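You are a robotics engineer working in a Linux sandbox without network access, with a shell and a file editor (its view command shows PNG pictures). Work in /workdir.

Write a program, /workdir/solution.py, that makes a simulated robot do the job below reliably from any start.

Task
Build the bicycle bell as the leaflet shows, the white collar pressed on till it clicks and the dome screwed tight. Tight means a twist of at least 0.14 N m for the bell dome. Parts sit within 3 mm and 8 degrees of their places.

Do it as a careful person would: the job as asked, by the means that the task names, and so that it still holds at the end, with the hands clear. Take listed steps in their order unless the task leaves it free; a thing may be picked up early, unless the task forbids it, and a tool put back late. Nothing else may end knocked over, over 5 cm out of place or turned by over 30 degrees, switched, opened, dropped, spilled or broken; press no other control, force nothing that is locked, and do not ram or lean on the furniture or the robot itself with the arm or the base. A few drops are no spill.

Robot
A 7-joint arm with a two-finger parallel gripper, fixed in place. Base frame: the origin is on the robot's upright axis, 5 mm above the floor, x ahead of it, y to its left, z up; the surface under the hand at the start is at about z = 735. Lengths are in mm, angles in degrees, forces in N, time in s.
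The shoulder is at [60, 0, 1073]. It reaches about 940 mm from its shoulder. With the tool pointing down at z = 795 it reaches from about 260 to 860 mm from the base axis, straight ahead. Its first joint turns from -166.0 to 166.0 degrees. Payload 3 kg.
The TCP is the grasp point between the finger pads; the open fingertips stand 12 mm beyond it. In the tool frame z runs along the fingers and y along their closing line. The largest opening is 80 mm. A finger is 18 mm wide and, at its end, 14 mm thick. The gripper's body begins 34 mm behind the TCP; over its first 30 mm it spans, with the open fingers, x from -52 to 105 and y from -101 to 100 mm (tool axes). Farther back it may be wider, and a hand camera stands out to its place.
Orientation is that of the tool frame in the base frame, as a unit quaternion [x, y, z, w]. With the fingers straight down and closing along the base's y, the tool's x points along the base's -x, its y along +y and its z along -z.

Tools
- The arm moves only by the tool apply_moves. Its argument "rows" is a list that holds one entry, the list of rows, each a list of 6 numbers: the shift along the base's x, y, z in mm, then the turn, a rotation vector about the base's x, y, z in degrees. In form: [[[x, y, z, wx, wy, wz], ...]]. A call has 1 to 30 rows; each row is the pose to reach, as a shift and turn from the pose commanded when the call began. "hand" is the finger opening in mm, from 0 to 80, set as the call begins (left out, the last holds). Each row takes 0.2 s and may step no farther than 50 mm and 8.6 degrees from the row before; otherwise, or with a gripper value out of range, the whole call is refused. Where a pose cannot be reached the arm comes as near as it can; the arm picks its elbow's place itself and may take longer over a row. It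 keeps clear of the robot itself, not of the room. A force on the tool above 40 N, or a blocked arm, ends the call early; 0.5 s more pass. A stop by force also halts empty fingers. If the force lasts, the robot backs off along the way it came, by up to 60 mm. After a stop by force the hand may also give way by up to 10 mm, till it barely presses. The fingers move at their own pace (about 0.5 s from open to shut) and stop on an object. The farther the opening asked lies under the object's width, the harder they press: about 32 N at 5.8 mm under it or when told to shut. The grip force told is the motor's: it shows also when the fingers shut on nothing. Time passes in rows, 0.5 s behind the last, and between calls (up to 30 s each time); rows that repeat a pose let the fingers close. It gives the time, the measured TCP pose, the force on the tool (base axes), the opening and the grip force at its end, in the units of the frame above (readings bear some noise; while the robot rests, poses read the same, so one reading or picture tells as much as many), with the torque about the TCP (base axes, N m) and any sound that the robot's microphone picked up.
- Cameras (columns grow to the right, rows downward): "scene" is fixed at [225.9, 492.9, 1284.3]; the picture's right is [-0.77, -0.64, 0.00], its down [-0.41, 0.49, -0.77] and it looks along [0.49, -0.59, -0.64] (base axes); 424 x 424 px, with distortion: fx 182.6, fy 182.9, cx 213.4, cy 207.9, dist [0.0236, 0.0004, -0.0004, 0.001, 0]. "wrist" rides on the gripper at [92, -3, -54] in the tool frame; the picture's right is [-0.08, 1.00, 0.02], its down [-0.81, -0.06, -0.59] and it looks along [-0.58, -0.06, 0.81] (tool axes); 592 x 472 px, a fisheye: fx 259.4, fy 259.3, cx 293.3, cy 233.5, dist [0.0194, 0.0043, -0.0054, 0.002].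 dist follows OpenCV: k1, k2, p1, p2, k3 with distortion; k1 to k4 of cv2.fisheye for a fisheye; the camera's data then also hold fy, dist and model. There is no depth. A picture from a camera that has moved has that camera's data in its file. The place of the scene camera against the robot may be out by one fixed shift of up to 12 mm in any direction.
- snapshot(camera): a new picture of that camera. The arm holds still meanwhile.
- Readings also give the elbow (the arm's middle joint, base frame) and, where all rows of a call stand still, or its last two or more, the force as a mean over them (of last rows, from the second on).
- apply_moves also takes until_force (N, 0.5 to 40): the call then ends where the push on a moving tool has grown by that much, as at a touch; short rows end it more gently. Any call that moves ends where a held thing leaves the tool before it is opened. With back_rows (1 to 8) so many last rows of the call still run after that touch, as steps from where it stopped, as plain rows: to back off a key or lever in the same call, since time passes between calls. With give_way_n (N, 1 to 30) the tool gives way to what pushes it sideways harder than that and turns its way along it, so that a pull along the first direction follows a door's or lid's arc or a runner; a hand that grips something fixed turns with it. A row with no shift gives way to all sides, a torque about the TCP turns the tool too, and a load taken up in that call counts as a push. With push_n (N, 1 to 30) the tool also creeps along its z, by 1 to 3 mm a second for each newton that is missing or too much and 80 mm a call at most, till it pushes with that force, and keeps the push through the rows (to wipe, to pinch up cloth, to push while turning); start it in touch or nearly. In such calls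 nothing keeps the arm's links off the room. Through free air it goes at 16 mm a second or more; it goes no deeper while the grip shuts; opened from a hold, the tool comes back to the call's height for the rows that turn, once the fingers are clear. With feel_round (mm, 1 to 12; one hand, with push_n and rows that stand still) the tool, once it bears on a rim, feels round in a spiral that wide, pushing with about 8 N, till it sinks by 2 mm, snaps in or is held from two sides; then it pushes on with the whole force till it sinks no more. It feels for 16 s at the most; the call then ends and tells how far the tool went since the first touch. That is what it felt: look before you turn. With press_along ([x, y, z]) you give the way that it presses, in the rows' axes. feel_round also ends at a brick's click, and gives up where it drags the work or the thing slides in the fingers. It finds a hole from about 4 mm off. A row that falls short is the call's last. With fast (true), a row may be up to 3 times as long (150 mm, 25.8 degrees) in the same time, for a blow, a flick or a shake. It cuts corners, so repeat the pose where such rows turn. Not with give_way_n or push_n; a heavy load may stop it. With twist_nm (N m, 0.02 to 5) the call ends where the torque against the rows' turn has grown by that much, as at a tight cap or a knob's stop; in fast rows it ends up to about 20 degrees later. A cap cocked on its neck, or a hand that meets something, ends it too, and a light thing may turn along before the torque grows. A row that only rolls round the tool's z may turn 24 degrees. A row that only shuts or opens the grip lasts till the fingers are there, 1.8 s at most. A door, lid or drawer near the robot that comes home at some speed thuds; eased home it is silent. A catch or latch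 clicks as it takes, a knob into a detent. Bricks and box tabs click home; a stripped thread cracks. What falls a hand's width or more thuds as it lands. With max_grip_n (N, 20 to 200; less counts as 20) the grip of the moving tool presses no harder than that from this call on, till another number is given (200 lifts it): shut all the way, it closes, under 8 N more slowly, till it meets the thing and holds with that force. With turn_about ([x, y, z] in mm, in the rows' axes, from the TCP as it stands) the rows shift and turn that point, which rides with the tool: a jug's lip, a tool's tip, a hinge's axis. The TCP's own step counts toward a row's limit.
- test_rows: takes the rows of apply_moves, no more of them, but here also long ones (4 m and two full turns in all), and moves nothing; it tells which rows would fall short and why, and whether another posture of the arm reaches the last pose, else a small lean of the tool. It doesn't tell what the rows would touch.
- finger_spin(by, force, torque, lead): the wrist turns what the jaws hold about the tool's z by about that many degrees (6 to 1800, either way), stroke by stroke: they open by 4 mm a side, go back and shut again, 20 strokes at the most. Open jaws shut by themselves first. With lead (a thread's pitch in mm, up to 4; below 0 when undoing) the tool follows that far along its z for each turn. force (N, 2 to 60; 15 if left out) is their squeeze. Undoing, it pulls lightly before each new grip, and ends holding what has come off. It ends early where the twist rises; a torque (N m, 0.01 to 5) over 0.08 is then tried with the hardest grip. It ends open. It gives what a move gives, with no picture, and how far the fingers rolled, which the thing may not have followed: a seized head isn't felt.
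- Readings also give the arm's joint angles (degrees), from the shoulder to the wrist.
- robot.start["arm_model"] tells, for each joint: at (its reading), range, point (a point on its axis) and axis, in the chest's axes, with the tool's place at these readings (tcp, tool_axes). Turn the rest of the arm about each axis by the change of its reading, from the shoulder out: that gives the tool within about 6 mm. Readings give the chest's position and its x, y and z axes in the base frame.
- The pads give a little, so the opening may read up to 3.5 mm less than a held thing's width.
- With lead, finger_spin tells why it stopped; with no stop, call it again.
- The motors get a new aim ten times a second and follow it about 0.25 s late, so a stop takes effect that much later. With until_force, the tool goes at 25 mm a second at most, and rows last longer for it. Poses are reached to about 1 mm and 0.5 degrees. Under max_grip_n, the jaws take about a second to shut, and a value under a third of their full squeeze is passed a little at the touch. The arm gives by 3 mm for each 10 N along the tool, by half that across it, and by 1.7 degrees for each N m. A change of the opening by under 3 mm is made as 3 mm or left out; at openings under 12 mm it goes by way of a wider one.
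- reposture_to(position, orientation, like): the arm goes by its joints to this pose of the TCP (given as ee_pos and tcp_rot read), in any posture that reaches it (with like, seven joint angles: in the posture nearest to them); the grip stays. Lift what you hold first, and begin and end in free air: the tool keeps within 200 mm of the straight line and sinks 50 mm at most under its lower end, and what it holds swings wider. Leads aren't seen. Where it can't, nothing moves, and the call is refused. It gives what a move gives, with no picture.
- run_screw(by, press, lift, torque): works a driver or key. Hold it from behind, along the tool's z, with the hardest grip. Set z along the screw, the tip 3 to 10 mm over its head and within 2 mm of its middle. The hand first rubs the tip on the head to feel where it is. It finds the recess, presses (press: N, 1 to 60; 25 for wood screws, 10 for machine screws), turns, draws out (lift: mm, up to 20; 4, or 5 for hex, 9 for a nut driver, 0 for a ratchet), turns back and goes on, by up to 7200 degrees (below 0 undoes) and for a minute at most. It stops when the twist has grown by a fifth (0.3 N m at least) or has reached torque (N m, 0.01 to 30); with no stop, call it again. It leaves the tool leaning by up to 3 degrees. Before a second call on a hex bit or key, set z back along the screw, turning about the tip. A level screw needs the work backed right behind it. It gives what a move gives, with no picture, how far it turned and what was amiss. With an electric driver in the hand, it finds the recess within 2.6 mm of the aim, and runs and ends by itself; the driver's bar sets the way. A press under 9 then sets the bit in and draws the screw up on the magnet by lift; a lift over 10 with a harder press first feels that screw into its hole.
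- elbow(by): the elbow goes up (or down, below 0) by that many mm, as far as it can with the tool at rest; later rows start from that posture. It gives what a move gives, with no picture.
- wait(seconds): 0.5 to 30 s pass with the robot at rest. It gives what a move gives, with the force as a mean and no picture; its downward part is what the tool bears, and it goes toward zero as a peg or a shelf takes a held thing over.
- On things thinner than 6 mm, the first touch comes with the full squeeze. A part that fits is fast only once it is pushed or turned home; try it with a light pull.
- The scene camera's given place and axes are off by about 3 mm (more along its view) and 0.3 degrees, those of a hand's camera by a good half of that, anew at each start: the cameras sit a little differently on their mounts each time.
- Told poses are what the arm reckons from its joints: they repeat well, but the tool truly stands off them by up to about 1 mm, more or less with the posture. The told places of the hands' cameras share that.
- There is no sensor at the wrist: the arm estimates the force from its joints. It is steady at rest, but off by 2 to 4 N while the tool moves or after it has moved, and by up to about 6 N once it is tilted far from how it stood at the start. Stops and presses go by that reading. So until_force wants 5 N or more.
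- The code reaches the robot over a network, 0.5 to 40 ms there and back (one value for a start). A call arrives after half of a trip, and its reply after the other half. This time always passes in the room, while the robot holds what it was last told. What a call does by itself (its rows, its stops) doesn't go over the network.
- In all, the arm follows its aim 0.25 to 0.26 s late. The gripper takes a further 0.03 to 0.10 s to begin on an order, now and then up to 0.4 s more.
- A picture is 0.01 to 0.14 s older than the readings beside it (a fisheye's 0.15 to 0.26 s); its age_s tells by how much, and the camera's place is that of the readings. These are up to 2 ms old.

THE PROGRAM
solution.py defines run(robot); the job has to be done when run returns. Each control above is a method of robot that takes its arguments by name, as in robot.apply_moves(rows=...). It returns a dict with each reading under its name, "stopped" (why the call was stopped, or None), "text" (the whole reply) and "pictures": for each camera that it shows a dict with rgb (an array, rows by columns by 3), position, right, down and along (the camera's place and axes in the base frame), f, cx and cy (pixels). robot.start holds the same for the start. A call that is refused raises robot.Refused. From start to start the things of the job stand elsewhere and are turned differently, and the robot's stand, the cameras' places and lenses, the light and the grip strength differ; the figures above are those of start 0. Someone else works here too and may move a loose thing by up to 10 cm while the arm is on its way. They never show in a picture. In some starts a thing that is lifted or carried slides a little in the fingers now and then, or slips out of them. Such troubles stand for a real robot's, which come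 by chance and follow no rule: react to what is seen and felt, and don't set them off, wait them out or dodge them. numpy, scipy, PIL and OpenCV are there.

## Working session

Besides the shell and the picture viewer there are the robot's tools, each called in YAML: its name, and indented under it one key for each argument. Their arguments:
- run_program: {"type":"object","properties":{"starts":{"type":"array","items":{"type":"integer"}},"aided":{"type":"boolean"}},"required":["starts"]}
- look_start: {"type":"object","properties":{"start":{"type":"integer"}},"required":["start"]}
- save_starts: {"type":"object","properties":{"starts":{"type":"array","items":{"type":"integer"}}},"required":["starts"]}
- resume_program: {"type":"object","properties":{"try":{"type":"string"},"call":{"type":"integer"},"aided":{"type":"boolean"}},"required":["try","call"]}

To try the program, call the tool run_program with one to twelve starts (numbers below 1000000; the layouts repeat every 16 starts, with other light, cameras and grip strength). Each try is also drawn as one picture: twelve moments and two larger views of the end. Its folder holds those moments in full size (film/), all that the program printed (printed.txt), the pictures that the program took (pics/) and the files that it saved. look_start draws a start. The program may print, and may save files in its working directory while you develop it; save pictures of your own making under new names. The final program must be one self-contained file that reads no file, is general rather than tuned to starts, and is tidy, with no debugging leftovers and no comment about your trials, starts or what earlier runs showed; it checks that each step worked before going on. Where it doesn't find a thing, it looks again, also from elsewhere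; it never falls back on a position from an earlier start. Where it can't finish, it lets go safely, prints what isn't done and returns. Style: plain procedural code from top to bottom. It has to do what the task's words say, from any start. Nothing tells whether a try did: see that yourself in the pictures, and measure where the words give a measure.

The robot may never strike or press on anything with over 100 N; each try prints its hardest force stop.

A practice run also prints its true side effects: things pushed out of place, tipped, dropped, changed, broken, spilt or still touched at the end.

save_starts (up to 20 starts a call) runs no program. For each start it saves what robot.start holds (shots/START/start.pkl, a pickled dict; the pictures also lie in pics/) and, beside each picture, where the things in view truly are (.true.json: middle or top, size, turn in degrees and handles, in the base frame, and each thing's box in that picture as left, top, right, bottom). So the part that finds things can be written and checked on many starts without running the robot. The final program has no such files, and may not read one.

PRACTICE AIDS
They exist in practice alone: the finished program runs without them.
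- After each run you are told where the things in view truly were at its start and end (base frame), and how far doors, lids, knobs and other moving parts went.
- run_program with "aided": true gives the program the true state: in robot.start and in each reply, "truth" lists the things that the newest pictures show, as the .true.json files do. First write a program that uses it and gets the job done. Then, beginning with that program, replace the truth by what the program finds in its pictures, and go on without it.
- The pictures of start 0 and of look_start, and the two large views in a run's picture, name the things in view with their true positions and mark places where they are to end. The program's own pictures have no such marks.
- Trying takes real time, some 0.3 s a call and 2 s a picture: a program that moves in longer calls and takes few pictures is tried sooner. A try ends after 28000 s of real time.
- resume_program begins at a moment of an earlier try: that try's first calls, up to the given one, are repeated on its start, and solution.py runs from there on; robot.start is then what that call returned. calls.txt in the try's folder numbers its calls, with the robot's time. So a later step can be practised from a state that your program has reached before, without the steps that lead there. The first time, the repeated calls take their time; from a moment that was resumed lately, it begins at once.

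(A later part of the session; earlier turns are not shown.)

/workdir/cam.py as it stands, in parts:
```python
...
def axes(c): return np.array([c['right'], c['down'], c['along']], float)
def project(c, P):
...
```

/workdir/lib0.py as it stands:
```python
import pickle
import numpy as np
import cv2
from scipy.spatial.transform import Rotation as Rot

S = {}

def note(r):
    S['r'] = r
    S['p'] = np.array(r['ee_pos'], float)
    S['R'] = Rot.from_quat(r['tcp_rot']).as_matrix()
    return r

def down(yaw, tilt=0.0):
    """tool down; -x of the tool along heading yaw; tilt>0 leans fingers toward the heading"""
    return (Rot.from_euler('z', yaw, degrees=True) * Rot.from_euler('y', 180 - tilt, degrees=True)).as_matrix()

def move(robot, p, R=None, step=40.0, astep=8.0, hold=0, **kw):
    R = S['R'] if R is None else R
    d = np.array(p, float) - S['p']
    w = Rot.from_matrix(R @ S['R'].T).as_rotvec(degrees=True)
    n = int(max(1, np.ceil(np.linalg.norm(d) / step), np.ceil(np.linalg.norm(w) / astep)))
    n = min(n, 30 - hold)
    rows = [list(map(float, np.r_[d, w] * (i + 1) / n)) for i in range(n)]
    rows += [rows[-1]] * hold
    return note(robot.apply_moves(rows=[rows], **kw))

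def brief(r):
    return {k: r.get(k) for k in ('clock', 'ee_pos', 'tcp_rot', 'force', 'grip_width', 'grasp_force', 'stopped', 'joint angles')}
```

View /workdir/my/a.png

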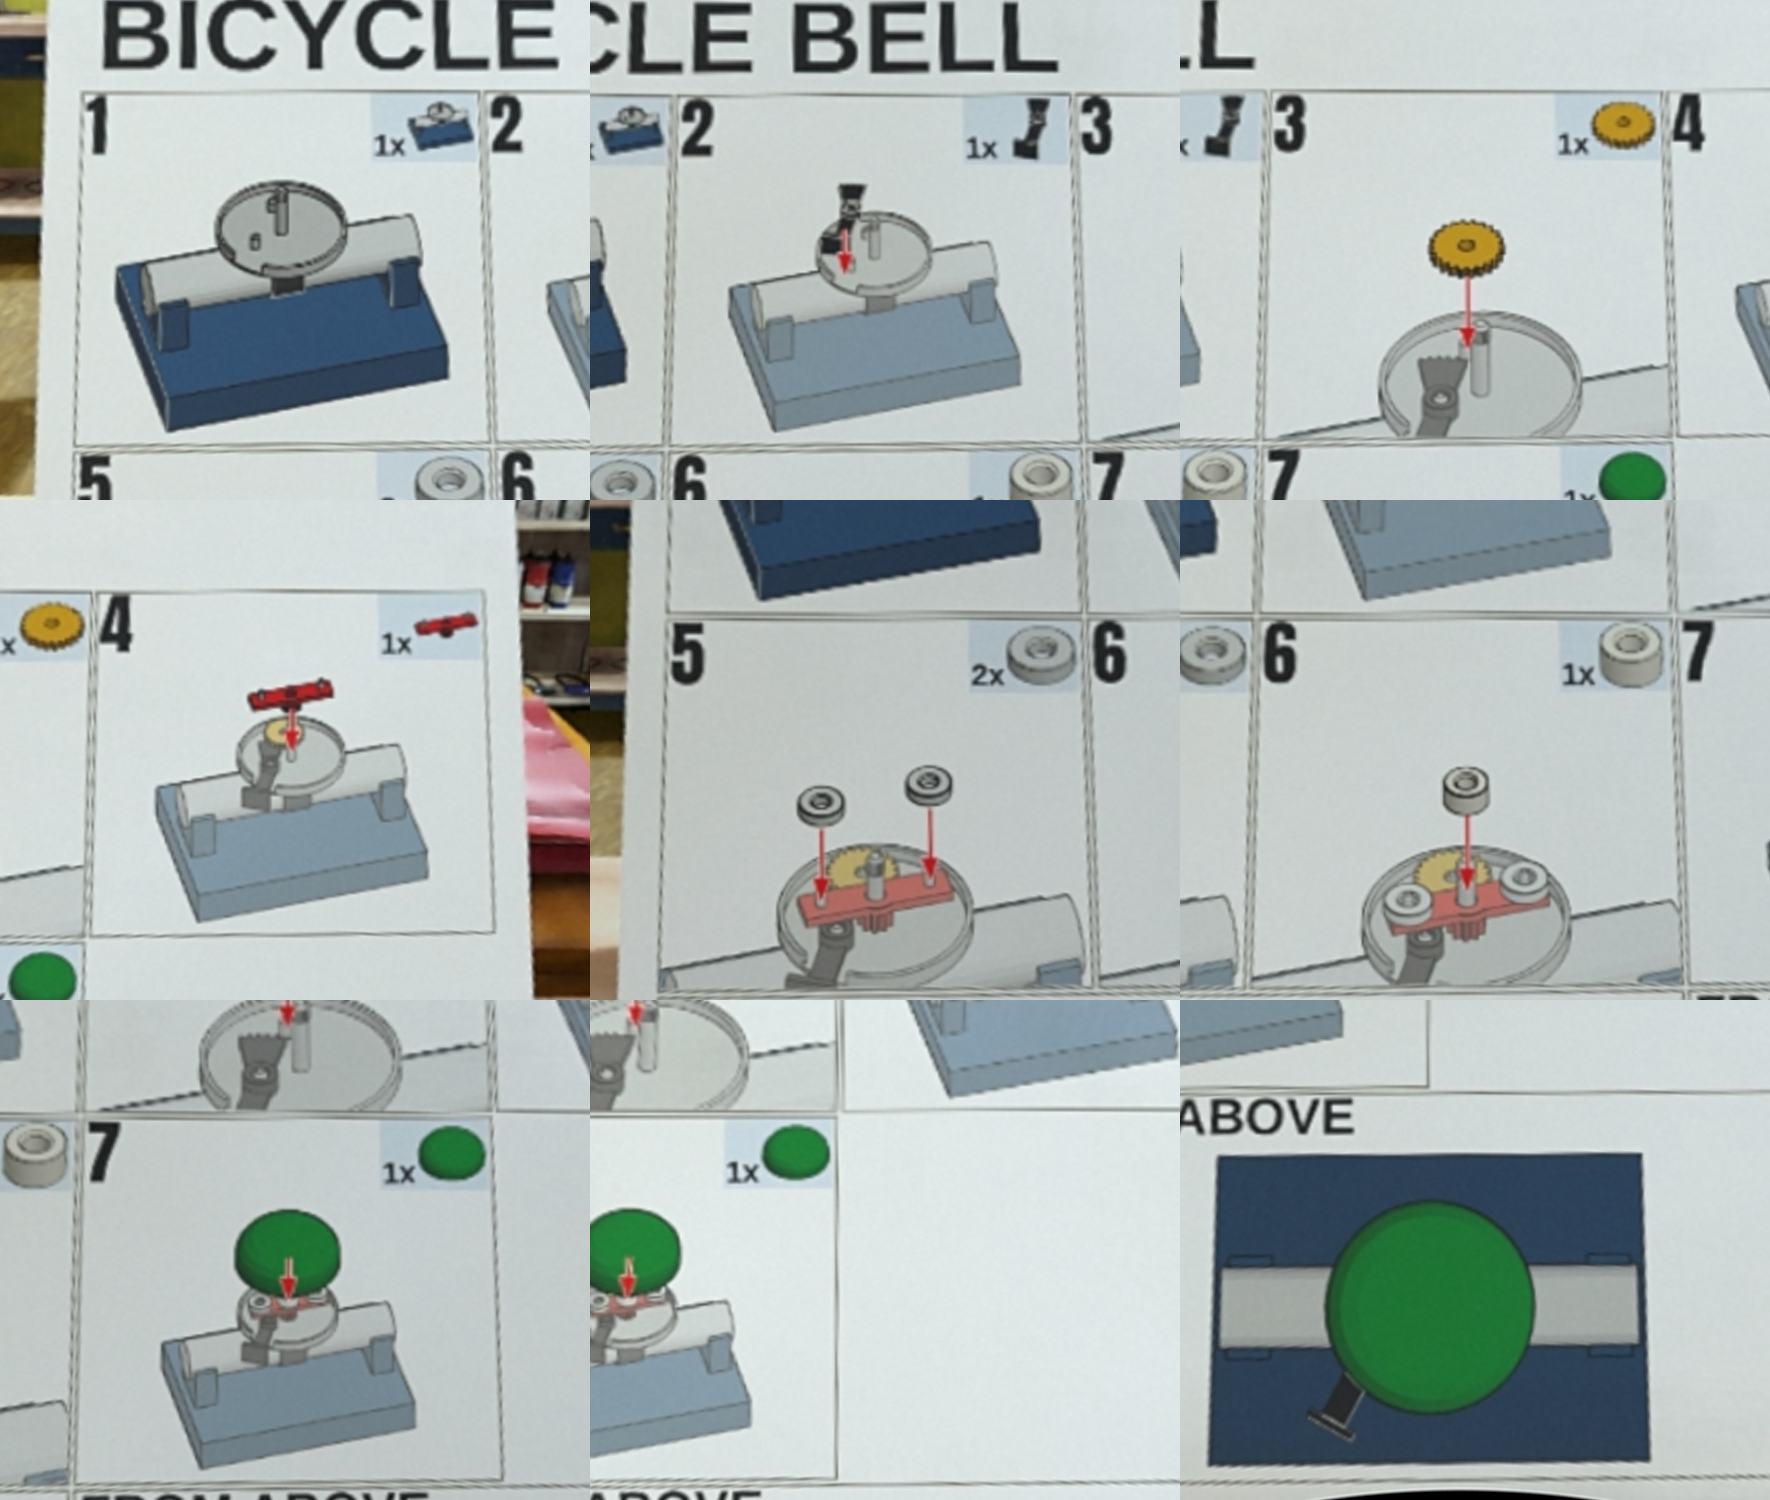

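```bash
cd /workdir; cat >> cam.py <<'E'
def crop(c, P, half, scale, grid=0):
    u, v = np.round(project(c, P)).astype(int)
    M = np.array([[1 / scale, 0, u - half - .5 + .5 / scale], [0, 1 / scale, v - half - .5 + .5 / scale]])
    n = int(2 * half * scale)
    im = cv2.warpAffine(c['rgb'], M, (n, n), flags=cv2.INTER_CUBIC | cv2.WARP_INVERSE_MAP)
    cv2.putText(im, f'{u-half},{v-half}', (3, 14), 0, .5, (255, 255, 0), 1)
    return im, lambda Q: (project(c, Q) - [u - half - .5, v - half - .5]) * scale - .5
def tile(ims, cols):
    ims = list(ims)
    while len(ims) % cols: ims.append(np.zeros_like(ims[0]))
    return np.vstack([np.hstack(ims[i:i + cols]) for i in range(0, len(ims), cols)])
def save(im, name='my/a.png'):
    cv2.imwrite(name, np.ascontiguousarray(im[..., ::-1]) if im.ndim == 3 else im)
E
python - <<'E'
import pickle, numpy as np
from cam import *
L=pickle.load(open('runs/004_start11/log.pkl','rb'))
c=[l['pictures']['wrist'] for l in L]
save(tile([crop(c[i],[629,322,828],90,3.2)[0] for i in (9,10,11,13,14,15)],3))
E
```

```text
(no output)
```

View /workdir/my/a.png

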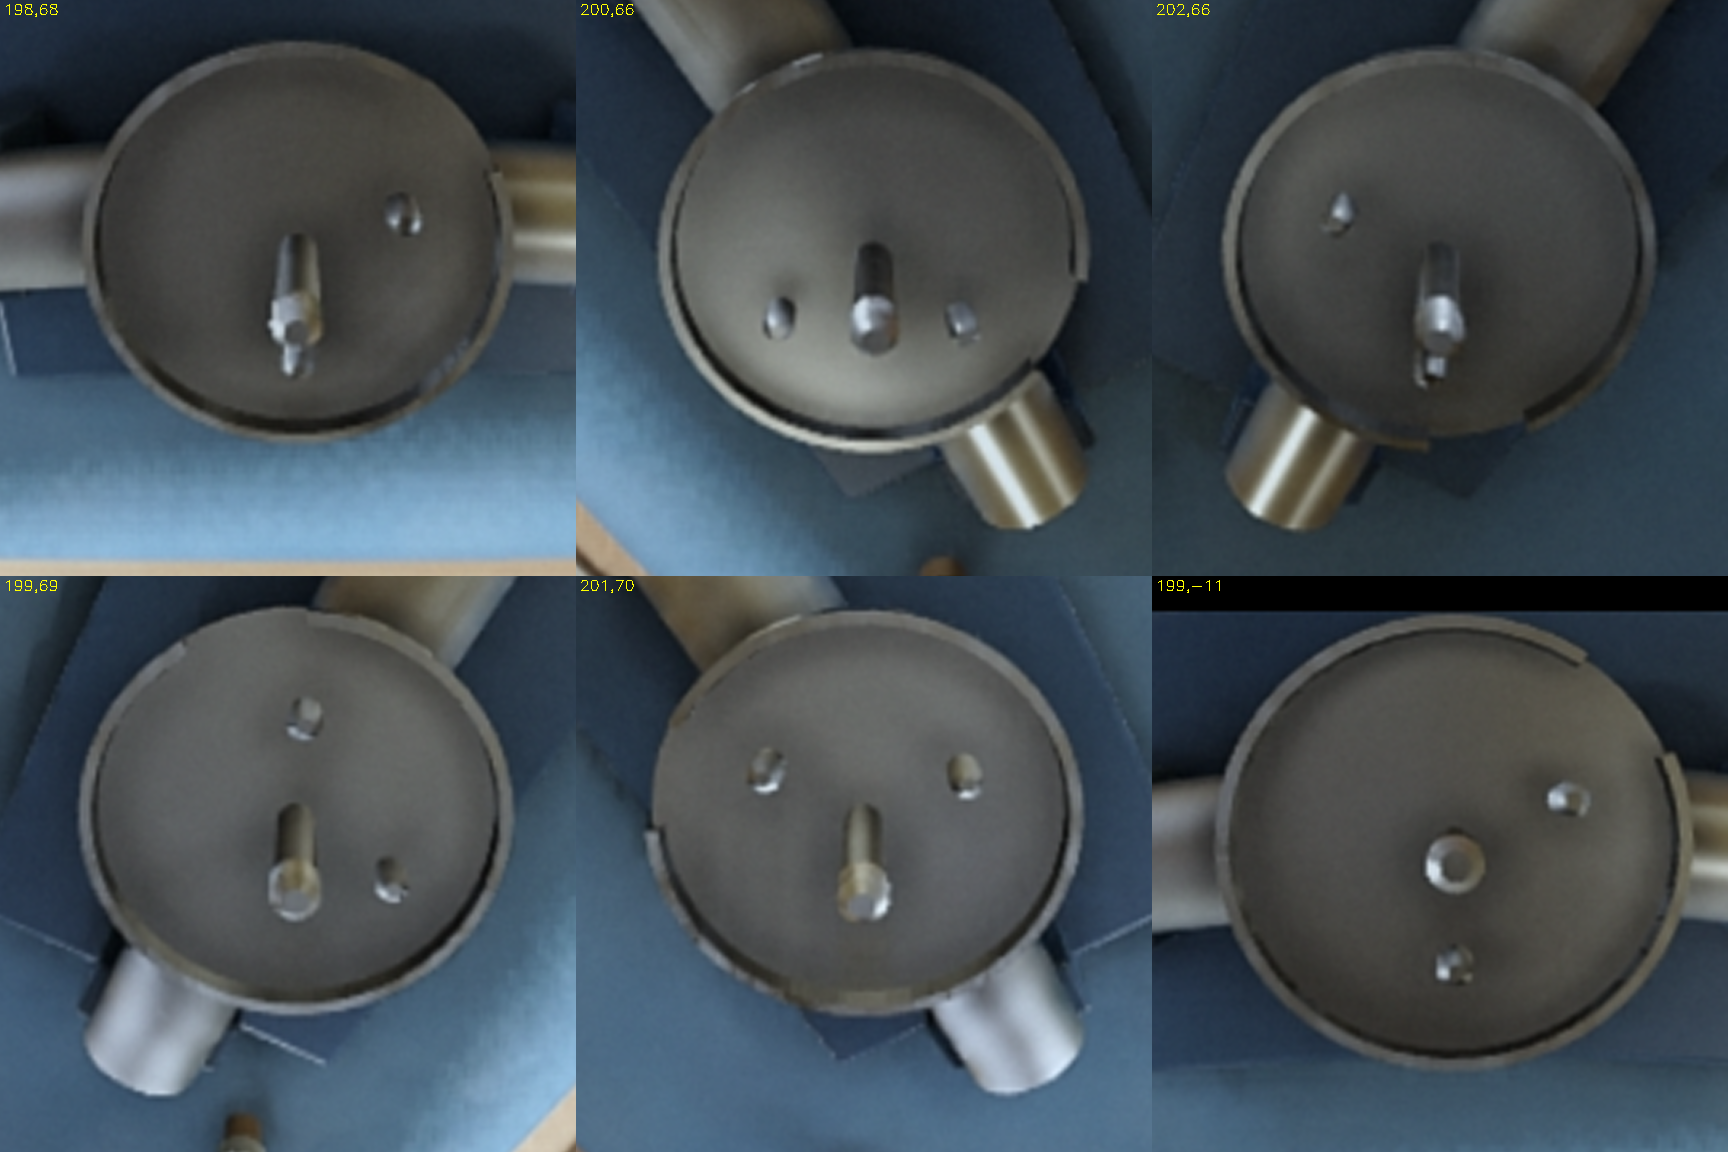

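```bash
cd /workdir; python - <<'E'
import pickle, numpy as np
from scipy.spatial.transform import Rotation as Rot
for i in range(16):
    s=pickle.load(open(f'shots/{i}/start.pkl','rb')); c=s['pictures']['wrist']
    R=Rot.from_quat(s['tcp_rot']).as_matrix()
    print(i,(R.T@(c['position']-s['ee_pos'])).round(1),(R.T@c['along']).round(2),(R.T@c['right']).round(2),c['f'],c['cx'],c['cy'],s['tcp_rot'],s['joint angles'][6])
E
cat > ex1.py <<'E'
def run(robot):
    note(robot.start)
    c = robot.start['pictures']['wrist']
    off = S['R'].T @ (np.array(c['position']) - S['p'])
    b = np.array([619.0, 320.0, 758.0]); a = np.radians(-77)
    ex = np.array([np.cos(a), np.sin(a), 0]); ey = np.array([-np.sin(a), np.cos(a), 0]); ez = np.array([0, 0, 1.0])
    log = []
    def shot(tag, p, R, **kw):
        r = move(robot, p, R, hold=2, **kw)
        log.append(dict(S['r'], tag=tag, **robot.snapshot(camera='wrist')))
    def err(p, R):
        return np.r_[S['p'] - p, Rot.from_matrix(S['R'] @ R.T).as_rotvec(degrees=True)].round(2).tolist()
    R = down(13)
    for k in range(3):
        p = b + [150, 160, 140][k] * ez + [-60, 30, -100][k] * ex - 60 * ey
        for i in range(5):
            r = move(robot, p, R); print(k, r['clock'], err(p, R), r['force'])
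        r = note(robot.wait(seconds=1)); print('w', r['clock'], err(p, R), r['force'])
    for k in range(6):
        r = note(robot.apply_moves(rows=[[[0.3, 0, 0, 0, 0, 0]]])); print('dx', err(p, R), r['force'])
    for k in range(6):
        r = note(robot.apply_moves(rows=[[[0, 0, -2, 0, 0, 0]]])); print('dz', err(p, R), r['force'])
    for k in range(2):
        r = note(robot.apply_moves(rows=[[[0, 0, 0, 0, 0, 0]]])); print('0', err(p, R), r['force'])
    parts = dict(lever=[532, 466, 772], gear=[644, 434, 770], arm=[631, 495, 775], ring=[602, 149, 770], collar=[690, 234, 772], dome=[732, 149, 775])
    for name, q in parts.items():
        q = np.array(q, float)
        move(robot, np.r_[S['p'][:2], 900], down(13)); move(robot, np.r_[q[:2], 900], down(13), hand=40)
        for yaw, d, h in ((13, 80, 45), (13, 30, 30), (13, 12, 22), (53, 30, 45), (-27, 30, 45)):
            R = down(yaw)
            shot(name, q + h * ez - R[:, 0] * d, R)
    move(robot, np.r_[S['p'][:2], 900], down(13))
    for w in (80, 40, 19, 0):
        shot('fingers', b - 90 * ey + 130 * ez + 100 * ex, down(13), hand=w)
    move(robot, S['p'], down(13), hand=60)
    for name in ('lever', 'arm', 'gear', 'ring', 'collar', 'dome'):
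        q = np.array(parts[name], float)
        R = down(13, 22)
        move(robot, np.r_[S['p'][:2], 920], R); move(robot, np.r_[q[:2], 920], R)
        shot(name, q + 22 * ez - R[:, 0] * 0, R)
    move(robot, np.r_[S['p'][:2], 920], R)
    move(robot, np.r_[629, 322, 920], R, hand=80)
    shot('base', np.r_[629, 322, 855], R)
    pickle.dump(log, open('log.pkl', 'wb'))
E
cat lib0.py ex1.py > solution.py
```

```text
0 [ 90.9  -3.3 -54.3] [-0.58 -0.06  0.81] [-0.08  1.    0.02] 259.4 293.3 233.5 [0.001, 1.0, 0.0, 0.001] -4.7
1 [ 92.3   5.4 -54.3] [-0.51  0.03  0.86] [0.1  1.   0.03] 258.9 297.5 237.8 [0.0, 1.0, 0.0, 0.0] -16.3
2 [ 88.6  -4.7 -54.1] [-0.56  0.06  0.82] [-0.01  1.   -0.08] 251.5 306.6 242.6 [0.0, 1.0, 0.0, 0.0] 33.4
3 [ 84.9  -0.2 -52.5] [-0.61  0.06  0.79] [-0.01  1.   -0.08] 259.5 289.0 246.9 [0.0, 1.0, 0.0, 0.0] 63.3
4 [ 85.2   3.3 -49.5] [-0.51 -0.03  0.86] [-0.07  1.   -0.01] 275.9 279.3 239.4 [0.001, 1.0, 0.0, 0.0] -7.9
5 [ 89.1   5.6 -50.2] [-0.52  0.04  0.85] [-0.05  1.   -0.08] 253.3 307.6 231.6 [0.0, 1.0, 0.0, 0.0] 68.5
6 [ 82.6   0.7 -48.5] [-0.6  -0.01  0.8 ] [0.03 1.   0.03] 271.6 302.7 234.9 [0.0, 1.0, 0.0, 0.0] -4.6
7 [ 88.9   0.6 -51.1] [-0.5  -0.03  0.87] [0.01 1.   0.04] 285.6 284.8 242.5 [0.0, 1.0, 0.001, 0.0] -18.1
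8 [ 89.8  -0.9 -48.1] [-0.57 -0.05  0.82] [-0.11  0.99 -0.01] 245.0 292.3 227.2 [-0.001, 1.0, 0.0, 0.0] 44.4
9 [ 88.9  -1.7 -53.3] [-0.51  0.    0.86] [0.02 1.   0.01] 271.6 300.0 245.1 [0.0, 1.0, 0.0, 0.0] 16.2
10 [ 82.3  -0.3 -51.8] [-0.62 -0.05  0.78] [0.03 1.   0.08] 275.4 306.9 232.2 [0.0, 1.0, 0.0, 0.0] 53.4
11 [ 83.4   1.4 -52. ] [-0.61 -0.02  0.79] [-0.02  1.    0.01] 259.7 288.3 225.1 [0.0, 1.0, 0.0, 0.0] 54.1
12 [ 83.4  -5.2 -49.3] [-0.52 -0.06  0.85] [0.01 1.   0.08] 263.1 300.9 240.8 [0.0, 1.0, -0.001, 0.0] 29.6
13 [ 81.6   0.3 -49.8] [-0.49 -0.03  0.87] [0.04 1.   0.05] 269.8 303.7 239.9 [0.0, 1.0, 0.0, 0.0] -24.4
14 [ 88.1  -5.9 -52.5] [-0.49  0.03  0.87] [ 0.01  1.   -0.03] 257.9 303.6 224.2 [0.0, 1.0, 0.0, 0.0] 47.9
15 [ 85.4  -1.4 -51.8] [-0.57  0.01  0.82] [ 0.    1.   -0.01] 272.0 286.8 238.8 [0.0, 1.0, 0.0, 0.0] -17.9
```

run_program:
  starts: [11]
  aided: true

```text
start 11: the program ran to its end; ended at 142 s after 142 calls; force stops 1, the hardest at 64 N; side effects: none; picture: runs/005_start11/film.png
truly, at the start (base frame, mm): thumb lever middle [532.0, 466.0, 772.0], turned -122.0 degrees; gear wheel middle [644.0, 434.0, 770.0], turned -78.0 degrees; striker arm middle [631.0, 495.0, 775.0], turned -107.0 degrees; bell dome middle [732.0, 149.0, 769.0], turned -141.0 degrees; bell stand middle [629.0, 322.0, 802.0], turned -77.0 degrees; bell kit board middle [619.0, 320.0, 770.0], turned -77.0 degrees
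truly, at the end (base frame, mm): thumb lever middle [532.0, 466.0, 772.0], turned -122.0 degrees; gear wheel middle [644.0, 434.0, 770.0], turned -78.0 degrees; striker arm middle [631.0, 495.0, 775.0], turned -107.0 degrees; striker ring middle [589.0, 204.0, 770.0], turned -86.0 degrees; striker ring middle [602.0, 149.0, 770.0], turned 112.0 degrees; retaining collar middle [690.0, 234.0, 772.0], turned 13.0 degrees; bell dome middle [732.0, 149.0, 769.0], turned -141.0 degrees; bell stand middle [629.0, 322.0, 802.0], turned -77.0 degrees; bell kit board middle [619.0, 320.0, 770.0], turned -77.0 degrees; bell leaflet middle [866.0, 314.0, 879.0], turned -76.0 degrees
0 2.0 [0.16, -0.47, -0.5, -0.11, -0.01, -0.14] [0.0, -0.5, -0.4]
0 2.7 [-0.34, 0.03, -0.3, -0.0, 0.0, -0.14] [-0.3, -0.4, 0.0]
0 3.5 [-0.24, 0.13, 0.4, -0.01, 0.11, 0.44] [0.1, -0.5, -0.2]
0 4.2 [-0.24, 0.23, 0.6, -0.01, 0.11, -0.14] [0.1, -0.3, -0.3]
0 4.9 [0.66, -0.07, -0.6, -0.01, 0.11, -0.14] [-0.1, 0.0, 0.3]
w 6.4 [0.56, -0.07, -0.5, -0.01, 0.11, -0.14] [0.0, 0.2, 0.4]
1 7.5 [0.01, -0.37, 0.5, 0.24, -0.09, -0.03] [-0.4, 0.9, 0.7]
1 8.2 [0.11, 0.33, -0.2, 0.01, -0.11, -0.03] [-0.4, 0.7, 0.9]
1 8.9 [0.01, 0.33, -0.7, 0.13, -0.1, -0.03] [-0.3, 0.7, 1.1]
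1 9.6 [0.11, 0.13, 0.3, 0.13, -0.1, -0.03] [-0.3, 0.4, 0.7]
1 10.3 [0.01, 0.23, 0.2, -0.47, 0.06, 0.55] [0.0, 0.1, 1.1]
w 11.8 [0.11, 0.23, 0.3, -0.47, 0.06, 0.44] [0.1, 0.1, 1.1]
2 13.2 [-0.74, -0.04, 0.0, -0.11, -0.01, -0.26] [-0.4, -1.4, -0.8]
2 13.9 [-0.74, -0.54, -0.6, -0.0, 0.0, -0.26] [-0.3, -1.0, -0.9]
2 14.6 [0.76, -0.24, 0.6, -0.0, 0.0, 0.44] [-0.8, -0.7, -1.0]
2 15.3 [-0.44, 0.26, -0.5, -0.0, 0.0, -0.14] [-0.4, -0.9, -0.6]
2 16.0 [-0.04, 0.26, 0.5, -0.0, 0.0, -0.14] [-0.2, -1.0, -1.3]
w 17.5 [-0.04, 0.26, 0.4, -0.0, 0.0, -0.14] [-0.2, -1.0, -1.4]
dx [0.96, -0.04, 0.7, -0.0, 0.0, -0.14] [-0.6, -0.5, -1.4]
dx [0.86, -0.04, 0.6, -0.0, 0.0, -0.03] [-0.6, -0.5, -1.3]
dx [0.86, -0.04, 0.6, -0.0, 0.0, -0.14] [-0.8, -0.5, -1.3]
dx [2.16, 0.26, 0.7, -0.0, 0.0, -0.03] [-1.3, -0.5, -1.1]
dx [2.06, 0.36, 0.8, -0.0, 0.0, -0.03] [-1.4, -0.5, -1.0]
dx [2.06, 0.36, 0.8, -0.0, 0.0, -0.14] [-1.4, -0.6, -1.1]
dz [2.06, 0.46, -1.6, -0.0, 0.0, -0.14] [-0.7, -0.6, -0.6]
dz [2.06, 0.46, -3.8, -0.0, 0.0, -0.14] [-0.4, -0.3, 0.1]
dz [2.16, 0.16, -6.3, -0.0, 0.0, -0.03] [-0.7, -0.3, 0.5]
dz [2.26, 0.36, -7.2, -0.0, 0.0, -0.03] [-0.2, -0.1, 0.9]
dz [2.16, 0.36, -9.4, -0.0, 0.0, -0.14] [-0.3, -0.1, 0.6]
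dz [2.16, 0.46, -11.6, -0.0, 0.0, -0.03] [0.0, -0.1, 0.8]
0 [2.16, 0.46, -11.5, -0.0, 0.0, -0.03] [-0.1, -0.2, 0.7]
0 [2.16, 0.46, -11.5, -0.0, 0.0, -0.03] [-0.1, -0.1, 0.7]
```

```bash
cd /workdir; grep -v -E "(apply_moves|snapshot|wait)$" runs/005_start11/calls.txt; python - <<'E'
import pickle, numpy as np
from cam import *
L=pickle.load(open('runs/005_start11/log.pkl','rb'))
for i,l in enumerate(L):
    if abs(np.array(l['force'])).max()>4 or l['tag'] in ('fingers','base') or i>33: print(i,l['tag'],l['ee_pos'],l['force'],l['grip_width'],l['clock'])
c=[l['pictures']['wrist'] for l in L]
parts = dict(lever=[532, 466, 772], gear=[644, 434, 770], arm=[631, 495, 775], ring=[602, 149, 770], collar=[690, 234, 772], dome=[732, 149, 775])
rows=[]
for n,h in (('lever',90),('gear',36),('arm',72),('ring',30),('collar',30)):
    I=[i for i,l in enumerate(L) if l['tag']==n]
    rows+=[crop(c[i],parts[n],h,180/h)[0] for i in [I[0],I[2],I[3],I[4],I[5]]]
save(tile(rows,5))
E
```

```text
30 fingers [553.7, 202.1, 887.1] [1.1, 0.3, 0.0] 80.2 104.4
31 fingers [554.5, 202.9, 887.9] [0.6, 0.1, -0.2] 39.9 105.5
32 fingers [553.0, 202.6, 887.8] [0.9, 1.0, 0.3] 19.0 106.7
33 fingers [553.8, 202.3, 888.1] [0.2, 1.1, 0.3] 0.0 107.8
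34 lever [532.5, 465.7, 793.3] [0.2, -0.8, 0.6] 60.0 113.9
35 arm [630.1, 494.6, 796.8] [0.4, -1.8, -0.6] 60.0 118.0
36 gear [643.8, 433.8, 797.0] [0.6, -0.8, 0.1] 60.0 121.8
37 ring [602.4, 149.0, 792.4] [0.6, -0.5, 0.5] 60.0 127.3
38 collar [690.5, 234.6, 796.8] [0.1, -0.5, 7.7] 60.0 131.7
39 dome [732.2, 148.3, 797.0] [0.9, -0.3, 0.9] 60.0 135.8
40 base [628.6, 322.6, 855.7] [0.6, -1.5, -0.6] 80.2 141.7
```

View /workdir/my/a.png

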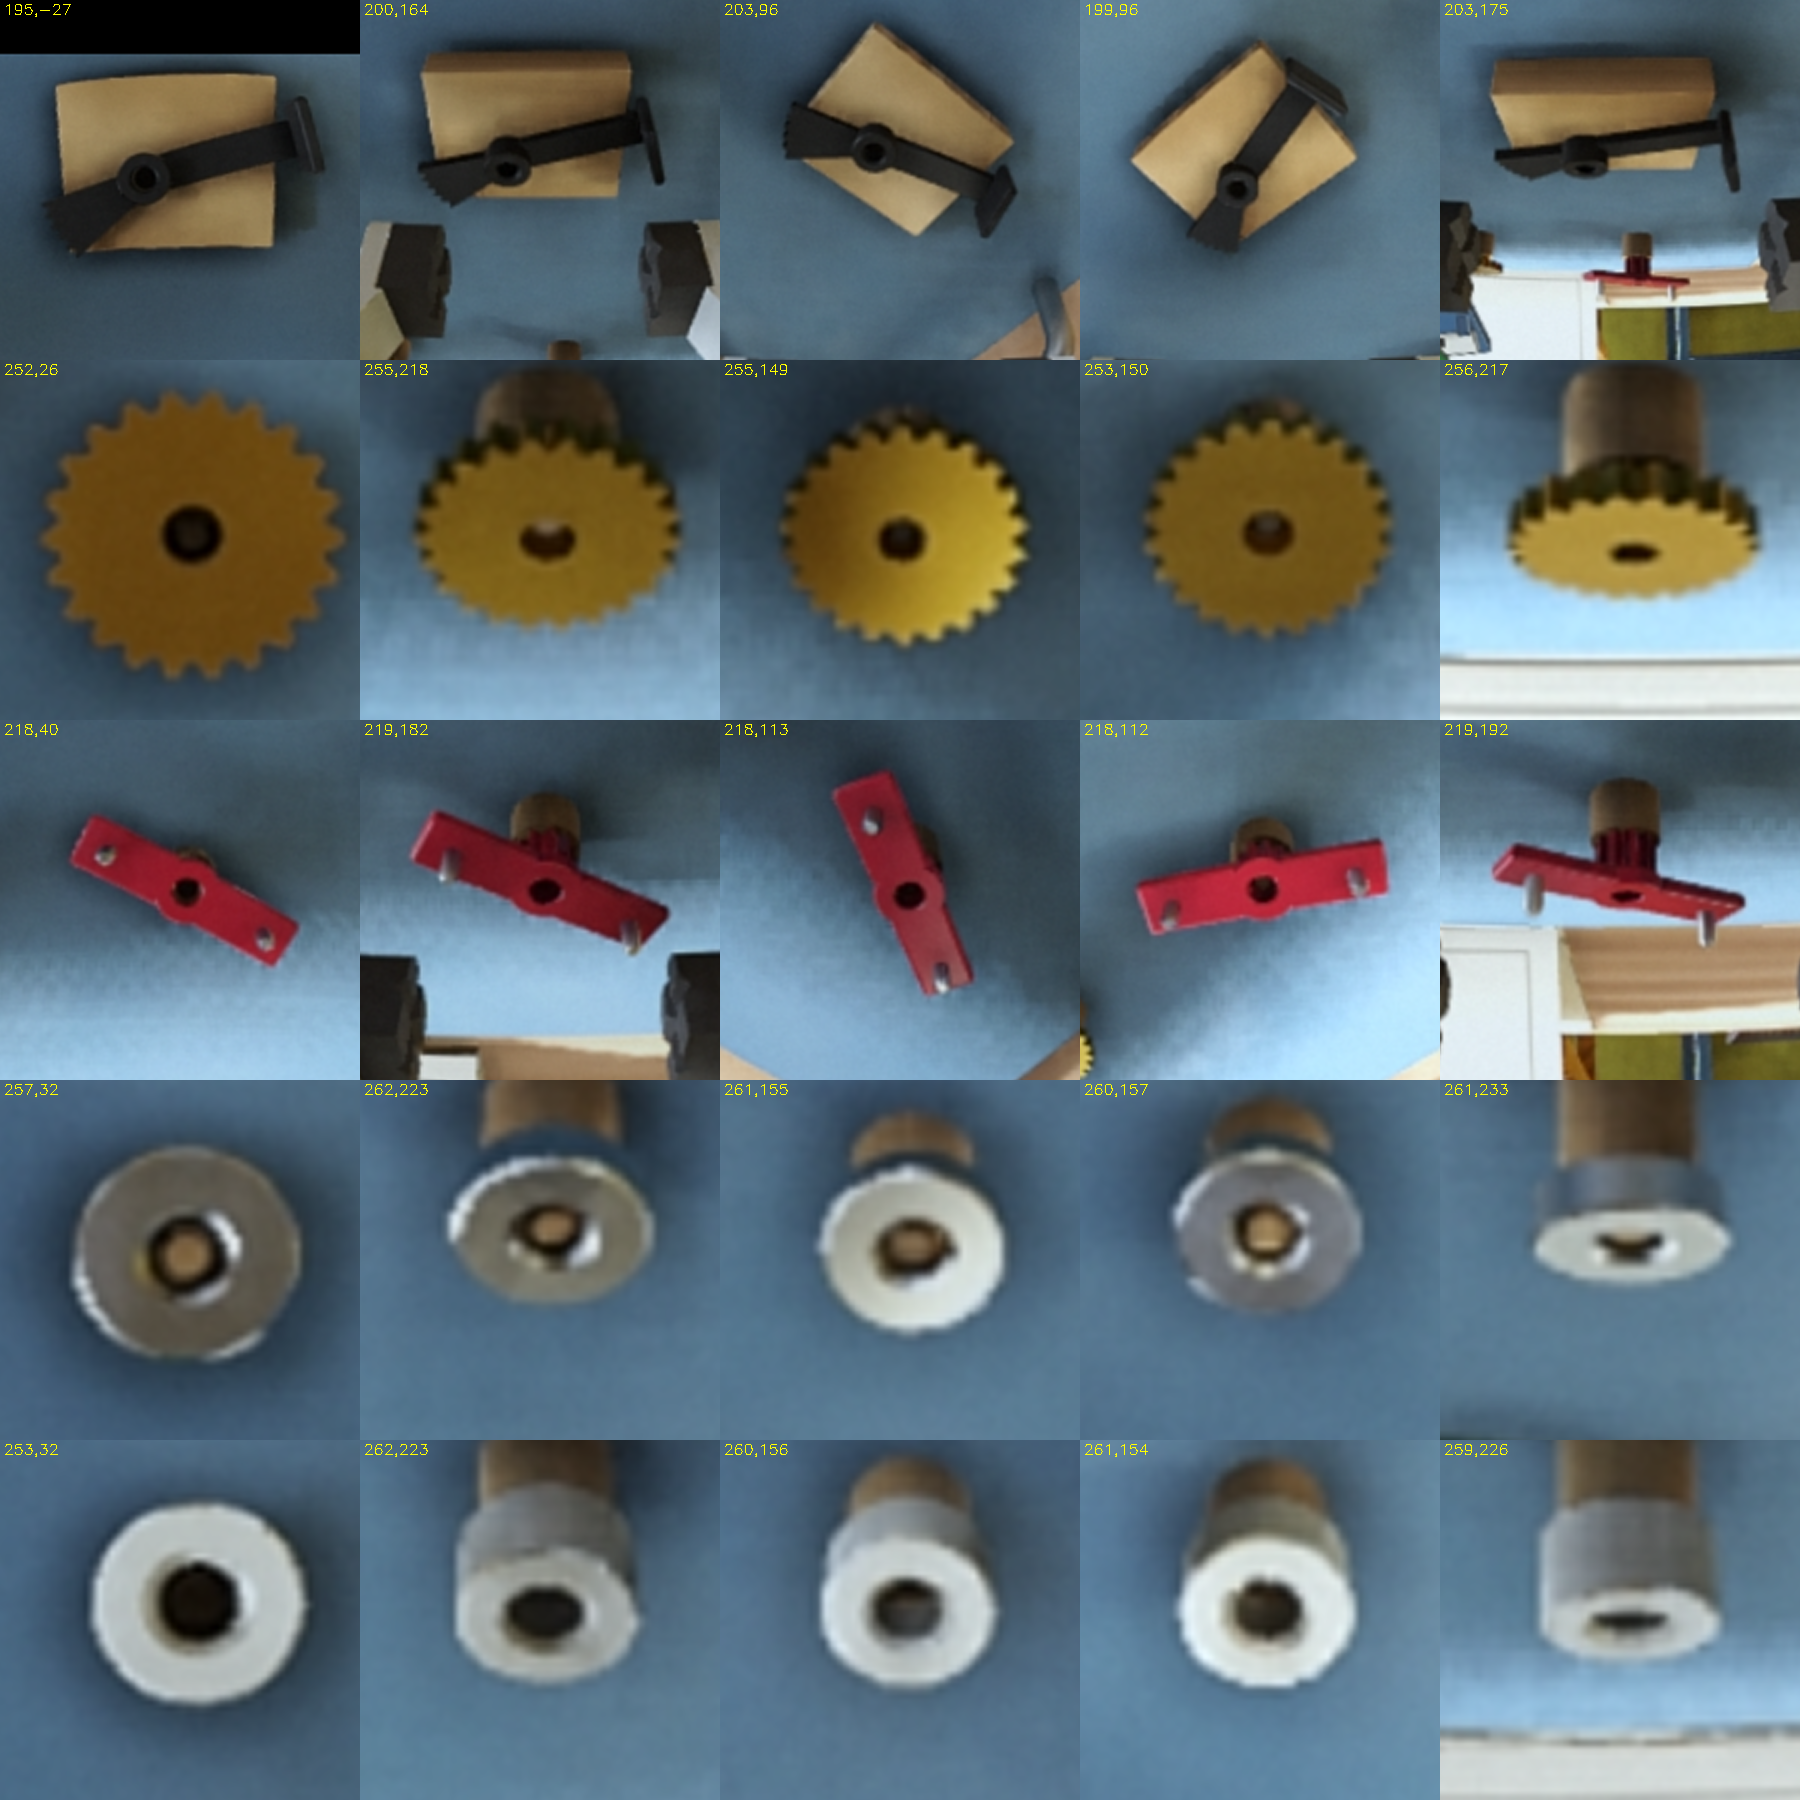

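```bash
cd /workdir
cat > geo.py <<'E'
import pickle, numpy as np, cv2
from cam import *
from scipy.spatial.transform import Rotation as Rot
from scipy.optimize import least_squares
def corr(c, m):
    A = axes(c); c = dict(c)
    c['position'] = np.asarray(c['position']) + m[:3] @ A
    B = Rot.from_rotvec(m[3:6], degrees=True).as_matrix().T @ A
    c['right'], c['down'], c['along'] = B
    return c
def circ(ctr, r, n=48, a0=0, a1=360):
    a = np.radians(np.linspace(a0, a1, n, endpoint=False)); u = np.stack([np.cos(a), np.sin(a), 0 * a], 1)
    return np.asarray(ctr) + r * u, np.stack([-u[:, 1], u[:, 0], 0 * a], 1)
def seg(a, b, n):
    a = np.array(a, float); b = np.array(b, float); t = (np.arange(n) + .5)[:, None] / n
    return a + t * (b - a), np.tile((b - a) / np.linalg.norm(b - a), (n, 1))
def edges(c, P, T, rng):
    uv = project(c, P); t = project(c, P + .1 * T) - uv; t /= np.linalg.norm(t, axis=1)[:, None]
    n = np.stack([t[:, 1], -t[:, 0]], 1)
    s = np.arange(-rng - 1, rng + 1.01, .25)
    if 'lin' not in c: c['lin'] = (c['rgb'].astype(np.float32) / 255) ** 2.2
    prof = 0
    for k in (-1, 0, 1):
        m = (uv[:, None] + s[None, :, None] * n[:, None] + k * .7 * t[:, None]).astype(np.float32)
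        prof = prof + cv2.remap(c['lin'], m[..., 0], m[..., 1], cv2.INTER_CUBIC) / 3
    g = np.linalg.norm(prof[:, 6:] - prof[:, :-6], axis=2); s = s[3:-3]
    pk = (g[:, 1:-1] >= g[:, :-2]) & (g[:, 1:-1] > g[:, 2:])
    sc = g[:, 1:-1] * pk * np.exp(-.5 * (s[1:-1] / (rng * .6)) ** 2)
    i = sc.argmax(1) + 1; r = np.arange(len(P))
    a, b, d = g[r, i - 1], g[r, i], g[r, i + 1]
    o = s[i] + .25 * np.clip(.5 * (a - d) / np.minimum(a - 2 * b + d, -1e-9), -1, 1)
    w = np.clip(sc.max(1) / (prof.mean((1, 2)) + .01) / .4, 0, 1)
    return uv + o[:, None] * n, n, w
def solve(model, x, rngs, prior=lambda x: []):
    for rng in rngs:
        obs = [edges(c, P, T, rng) for c, P, T in model(x)]
        f = lambda x: np.concatenate([((project(c, P) - q) * n).sum(1) * w for (c, P, T), (q, n, w) in zip(model(x), obs)] + [prior(x)])
        r = least_squares(f, x, loss='cauchy', f_scale=max(.3, rng * .2), max_nfev=15); x = r.x
    print('median res', np.median(abs(r.fun)).round(3))
    return x
L4 = pickle.load(open('runs/004_start11/log.pkl', 'rb')); L5 = pickle.load(open('runs/005_start11/log.pkl', 'rb')); L3 = pickle.load(open('runs/003_start11/log.pkl', 'rb'))
W = lambda l: l['pictures']['wrist']
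V = {n: [W(l) for l in L5 if l['tag'] == n] for n in ('lever', 'gear', 'arm', 'ring', 'collar', 'dome', 'base', 'fingers')}
V['base'] = [W(l) for l in L4[9:]] + V['base']
V['board'] = [W(L3[i]) for i in (0, 3, 5, 8, 9)]
for vs in V.values():
    for c in vs: c['lin'] = (c['rgb'].astype(np.float32) / 255) ** 2.2
np.set_printoptions(suppress=True, precision=2, linewidth=150)
E
python - <<'E'
from geo import *
def far(c,p,half): 
    d=np.asarray(p[:2])-c['position'][:2]; a=np.degrees(np.arctan2(d[1],d[0])); return a-half,a+half
def model(x):
    out=[]
    for c in V['collar']: out.append((corr(c,x),)+circ(x[6:9],x[9],32))
    for c in V['ring']: out.append((corr(c,x),)+circ(x[10:13],x[13],32))
    for c in V['base']: out.append((corr(c,x),)+circ(x[14:17],x[17],64,*far(c,[629,322],100)))
    return out
x=np.r_[np.zeros(6),690,234,775,5.8,602,149,772,6.3,629,322,827,27]
x=solve(model,x,[6,5,4,3,2,2],lambda x:x[:6]*[.1,.1,.1,1,1,1])
print(x[:6],x[6:10],x[10:14],x[14:])
np.save('my/m11.npy',x)
ims=[]
for k,(c,P,T) in enumerate(model(x)):
    h=30 if k<12 else 90
    if k in (0,2,5,6,8,11,12,14,18,19):
        im,f=crop(c,P.mean(0) if k<12 else x[14:17],h,150/h)
        for q in f(P): cv2.circle(im,tuple(np.round(q).astype(int)),1,(0,255,0),-1)
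        ims.append(im)
save(tile(ims,5))
E
```

```text
median res 0.292
[-0.94  8.34 -9.82 -0.07  0.44 -0.39] [689.79 234.1  785.34   5.91] [601.95 149.69 781.03   6.58] [628.73 321.95 838.8   25.4 ]
```

View /workdir/my/a.png

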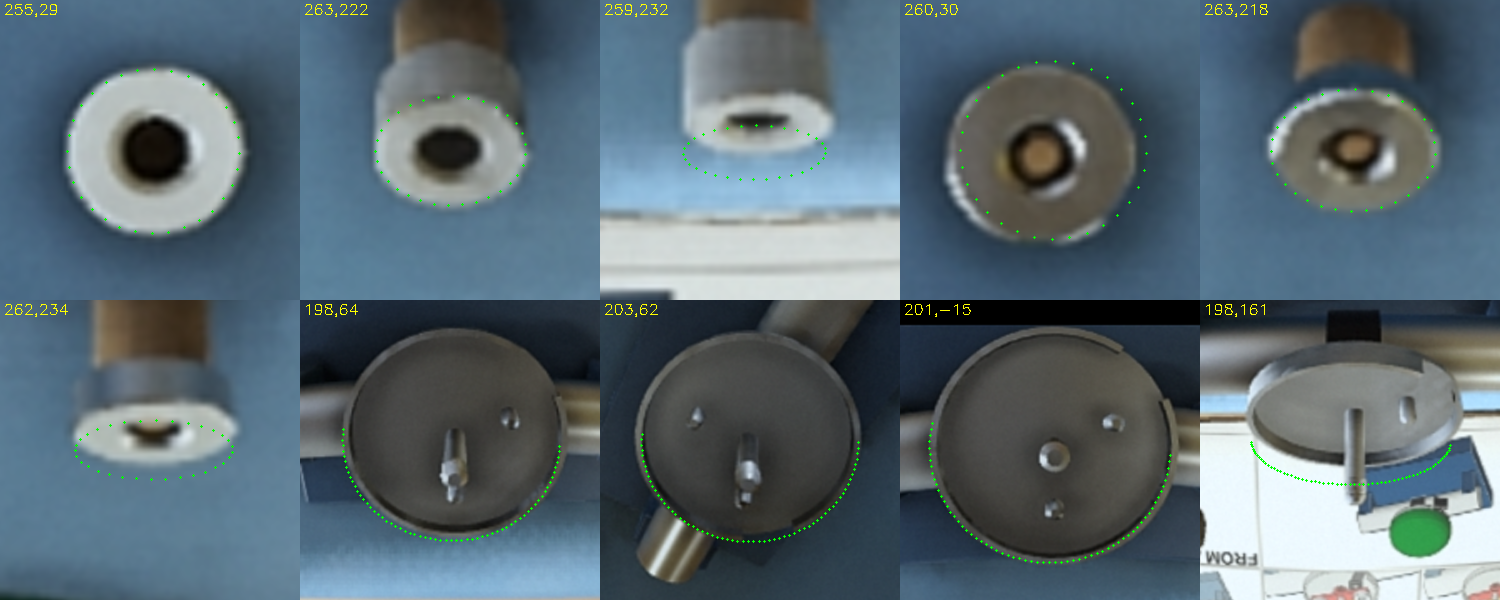

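```bash
cd /workdir; cat >> geo.py <<'E'
def shift(c, P, T, rng=10):
    uv = project(c, P); t = project(c, P + .1 * T) - uv; t /= np.linalg.norm(t, axis=1)[:, None]
    n = np.stack([t[:, 1], -t[:, 0]], 1)
    g = np.mgrid[-rng:rng:.2, -rng:rng:.2].reshape(2, -1).T
    im = c['rgb'].astype(np.float32)
    def at(o):
        m = (uv[None] + g[:, None] + o * n[None]).astype(np.float32); return cv2.remap(im, m[..., 0], m[..., 1], cv2.INTER_CUBIC)
    s = np.sqrt(np.linalg.norm(at(.8) - at(-.8), axis=2)).mean(1)
    return g[s.argmax()]
E
python - <<'E'
from geo import *
obs=[]
P0=np.array([[690,234,775],[602,149,772],[629,322,845],[623,336,828],[642,325,828]],float)
for k,(n,r) in enumerate((('collar',5.9),('ring',6.4))):
    for c in V[n]:
        obs.append((k,c,project(c,P0[k])+shift(c,*circ(P0[k],r))))
org=[(198,68),(200,66),(202,66),(199,69),(201,70),(199,-11)]
vs=[V['base'][i] for i in (0,1,2,4,5,6)]
pts={2:[(296,330),(874,335),(1441,337),(294,905),(863,906),(1456,863)],3:[(407,222),(965,332),(1335,224),(304,726),(765,782),(1570,799)],4:[None,(777,328),None,(393,890),(967,787),(1455,968)]}
pts[3][2]=None; pts[4][2]=(1335,224)
for k,l in pts.items():
    for j,q in enumerate(l):
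        if q: obs.append((k,vs[j],np.array(org[j])-.5+(np.array(q)-[576*(j%3),576*(j//3)]+.5)/3.2))
obs.append((2,V['base'][7],np.array([198,161])-.5+np.array([1356-1200,502-300])/(150/90)))
f=lambda x:np.concatenate([project(corr(c,x),x[6+3*k:9+3*k])-uv for k,c,uv in obs]+[x[:6]*[.2,.2,.2,2,2,2]])
r=least_squares(f,np.r_[np.zeros(6),P0.ravel()],loss='soft_l1',f_scale=.5)
print(r.x[:6]);P=r.x[6:].reshape(-1,3);print(P);print(r.fun[:-6].reshape(-1,2).T)
a=np.radians(-77);B=np.array([[np.cos(a),np.sin(a),0],[-np.sin(a),np.cos(a),0],[0,0,1]])
print((P-P[2])@B.T)
np.save('my/m11.npy',r.x)
E
```

```text
[-0.79  2.37 -1.71 -0.03  0.28 -0.04]
[[689.94 234.03 775.19]
 [601.74 149.37 771.44]
 [628.51 322.72 844.57]
 [619.75 333.96 826.8 ]
 [642.3  326.03 826.94]]
[[-1.04  0.3   0.57  0.37  0.38 -0.63  1.54 -0.28  0.12 -0.    0.27 -0.12  0.12 -0.01  0.15 -0.   -0.11 -0.68 -0.78 -0.19 -0.18 -0.57  0.25  0.33
   0.75 -0.25 -0.07  0.11 -0.03]
 [ 0.11  0.04 -0.42 -0.16  0.18  0.22 -2.23  0.32  0.71 -0.8   0.88 -1.09  0.2  -0.24  0.16 -1.11 -0.13  0.34  0.09  0.06  0.39 -0.88 -0.17  0.08
  -0.13  0.37 -0.48  0.92  0.23]]
[[100.24  39.91 -69.38]
 [162.88 -65.08 -73.13]
 [  0.     0.     0.  ]
 [-12.93  -6.   -17.78]
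 [ -0.13  14.18 -17.64]]
```

```bash
cd /workdir; cat > ex1.py <<'E'
def run(robot):
    note(robot.start)
    log = []
    R = down(13); p = np.array([629, 322, 880.0]) - R[:, 0] * 30
    move(robot, p + [0, 0, 50], R)
    rng = np.random.default_rng(0)
    D = [(0,0,20,0),(0,0,-15,0),(20,0,0,0),(-20,0,0,0),(0,20,0,0),(0,-20,0,0),(0,0,0,10),(0,0,0,-10)] * 2
    for d in D:
        move(robot, p + d[:3], down(13 + d[3]))
        move(robot, p, R)
        log.append(dict(S['r'], tag=d, **robot.snapshot(camera='wrist')))
        note(robot.wait(seconds=1))
        log.append(dict(S['r'], tag='w', **robot.snapshot(camera='wrist')))
    pickle.dump(log, open('log.pkl', 'wb'))
E
cat lib0.py ex1.py > solution.py
```

```text
(no output)
```

run_program:
  starts: [11]
  aided: true

```text
start 11: the program ran to its end; ended at 52 s after 81 calls; force stops 0; side effects: none; picture: runs/006_start11/film.png
truly, at the start (base frame, mm): thumb lever middle [532.0, 466.0, 772.0], turned -122.0 degrees; gear wheel middle [644.0, 434.0, 770.0], turned -78.0 degrees; striker arm middle [631.0, 495.0, 775.0], turned -107.0 degrees; bell dome middle [732.0, 149.0, 769.0], turned -141.0 degrees; bell stand middle [629.0, 322.0, 802.0], turned -77.0 degrees; bell kit board middle [619.0, 320.0, 770.0], turned -77.0 degrees
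truly, at the end (base frame, mm): thumb lever middle [532.0, 466.0, 772.0], turned -122.0 degrees; gear wheel middle [644.0, 434.0, 770.0], turned -78.0 degrees; striker arm middle [631.0, 495.0, 775.0], turned -107.0 degrees; striker ring middle [589.0, 204.0, 770.0], turned -86.0 degrees; striker ring middle [602.0, 149.0, 770.0], turned 112.0 degrees; retaining collar middle [690.0, 234.0, 772.0], turned 13.0 degrees; bell dome middle [732.0, 149.0, 769.0], turned -141.0 degrees; bell stand middle [629.0, 322.0, 802.0], turned -77.0 degrees; bell kit board middle [619.0, 320.0, 770.0], turned -77.0 degrees; bell leaflet middle [866.0, 314.0, 879.0], turned -76.0 degrees
```

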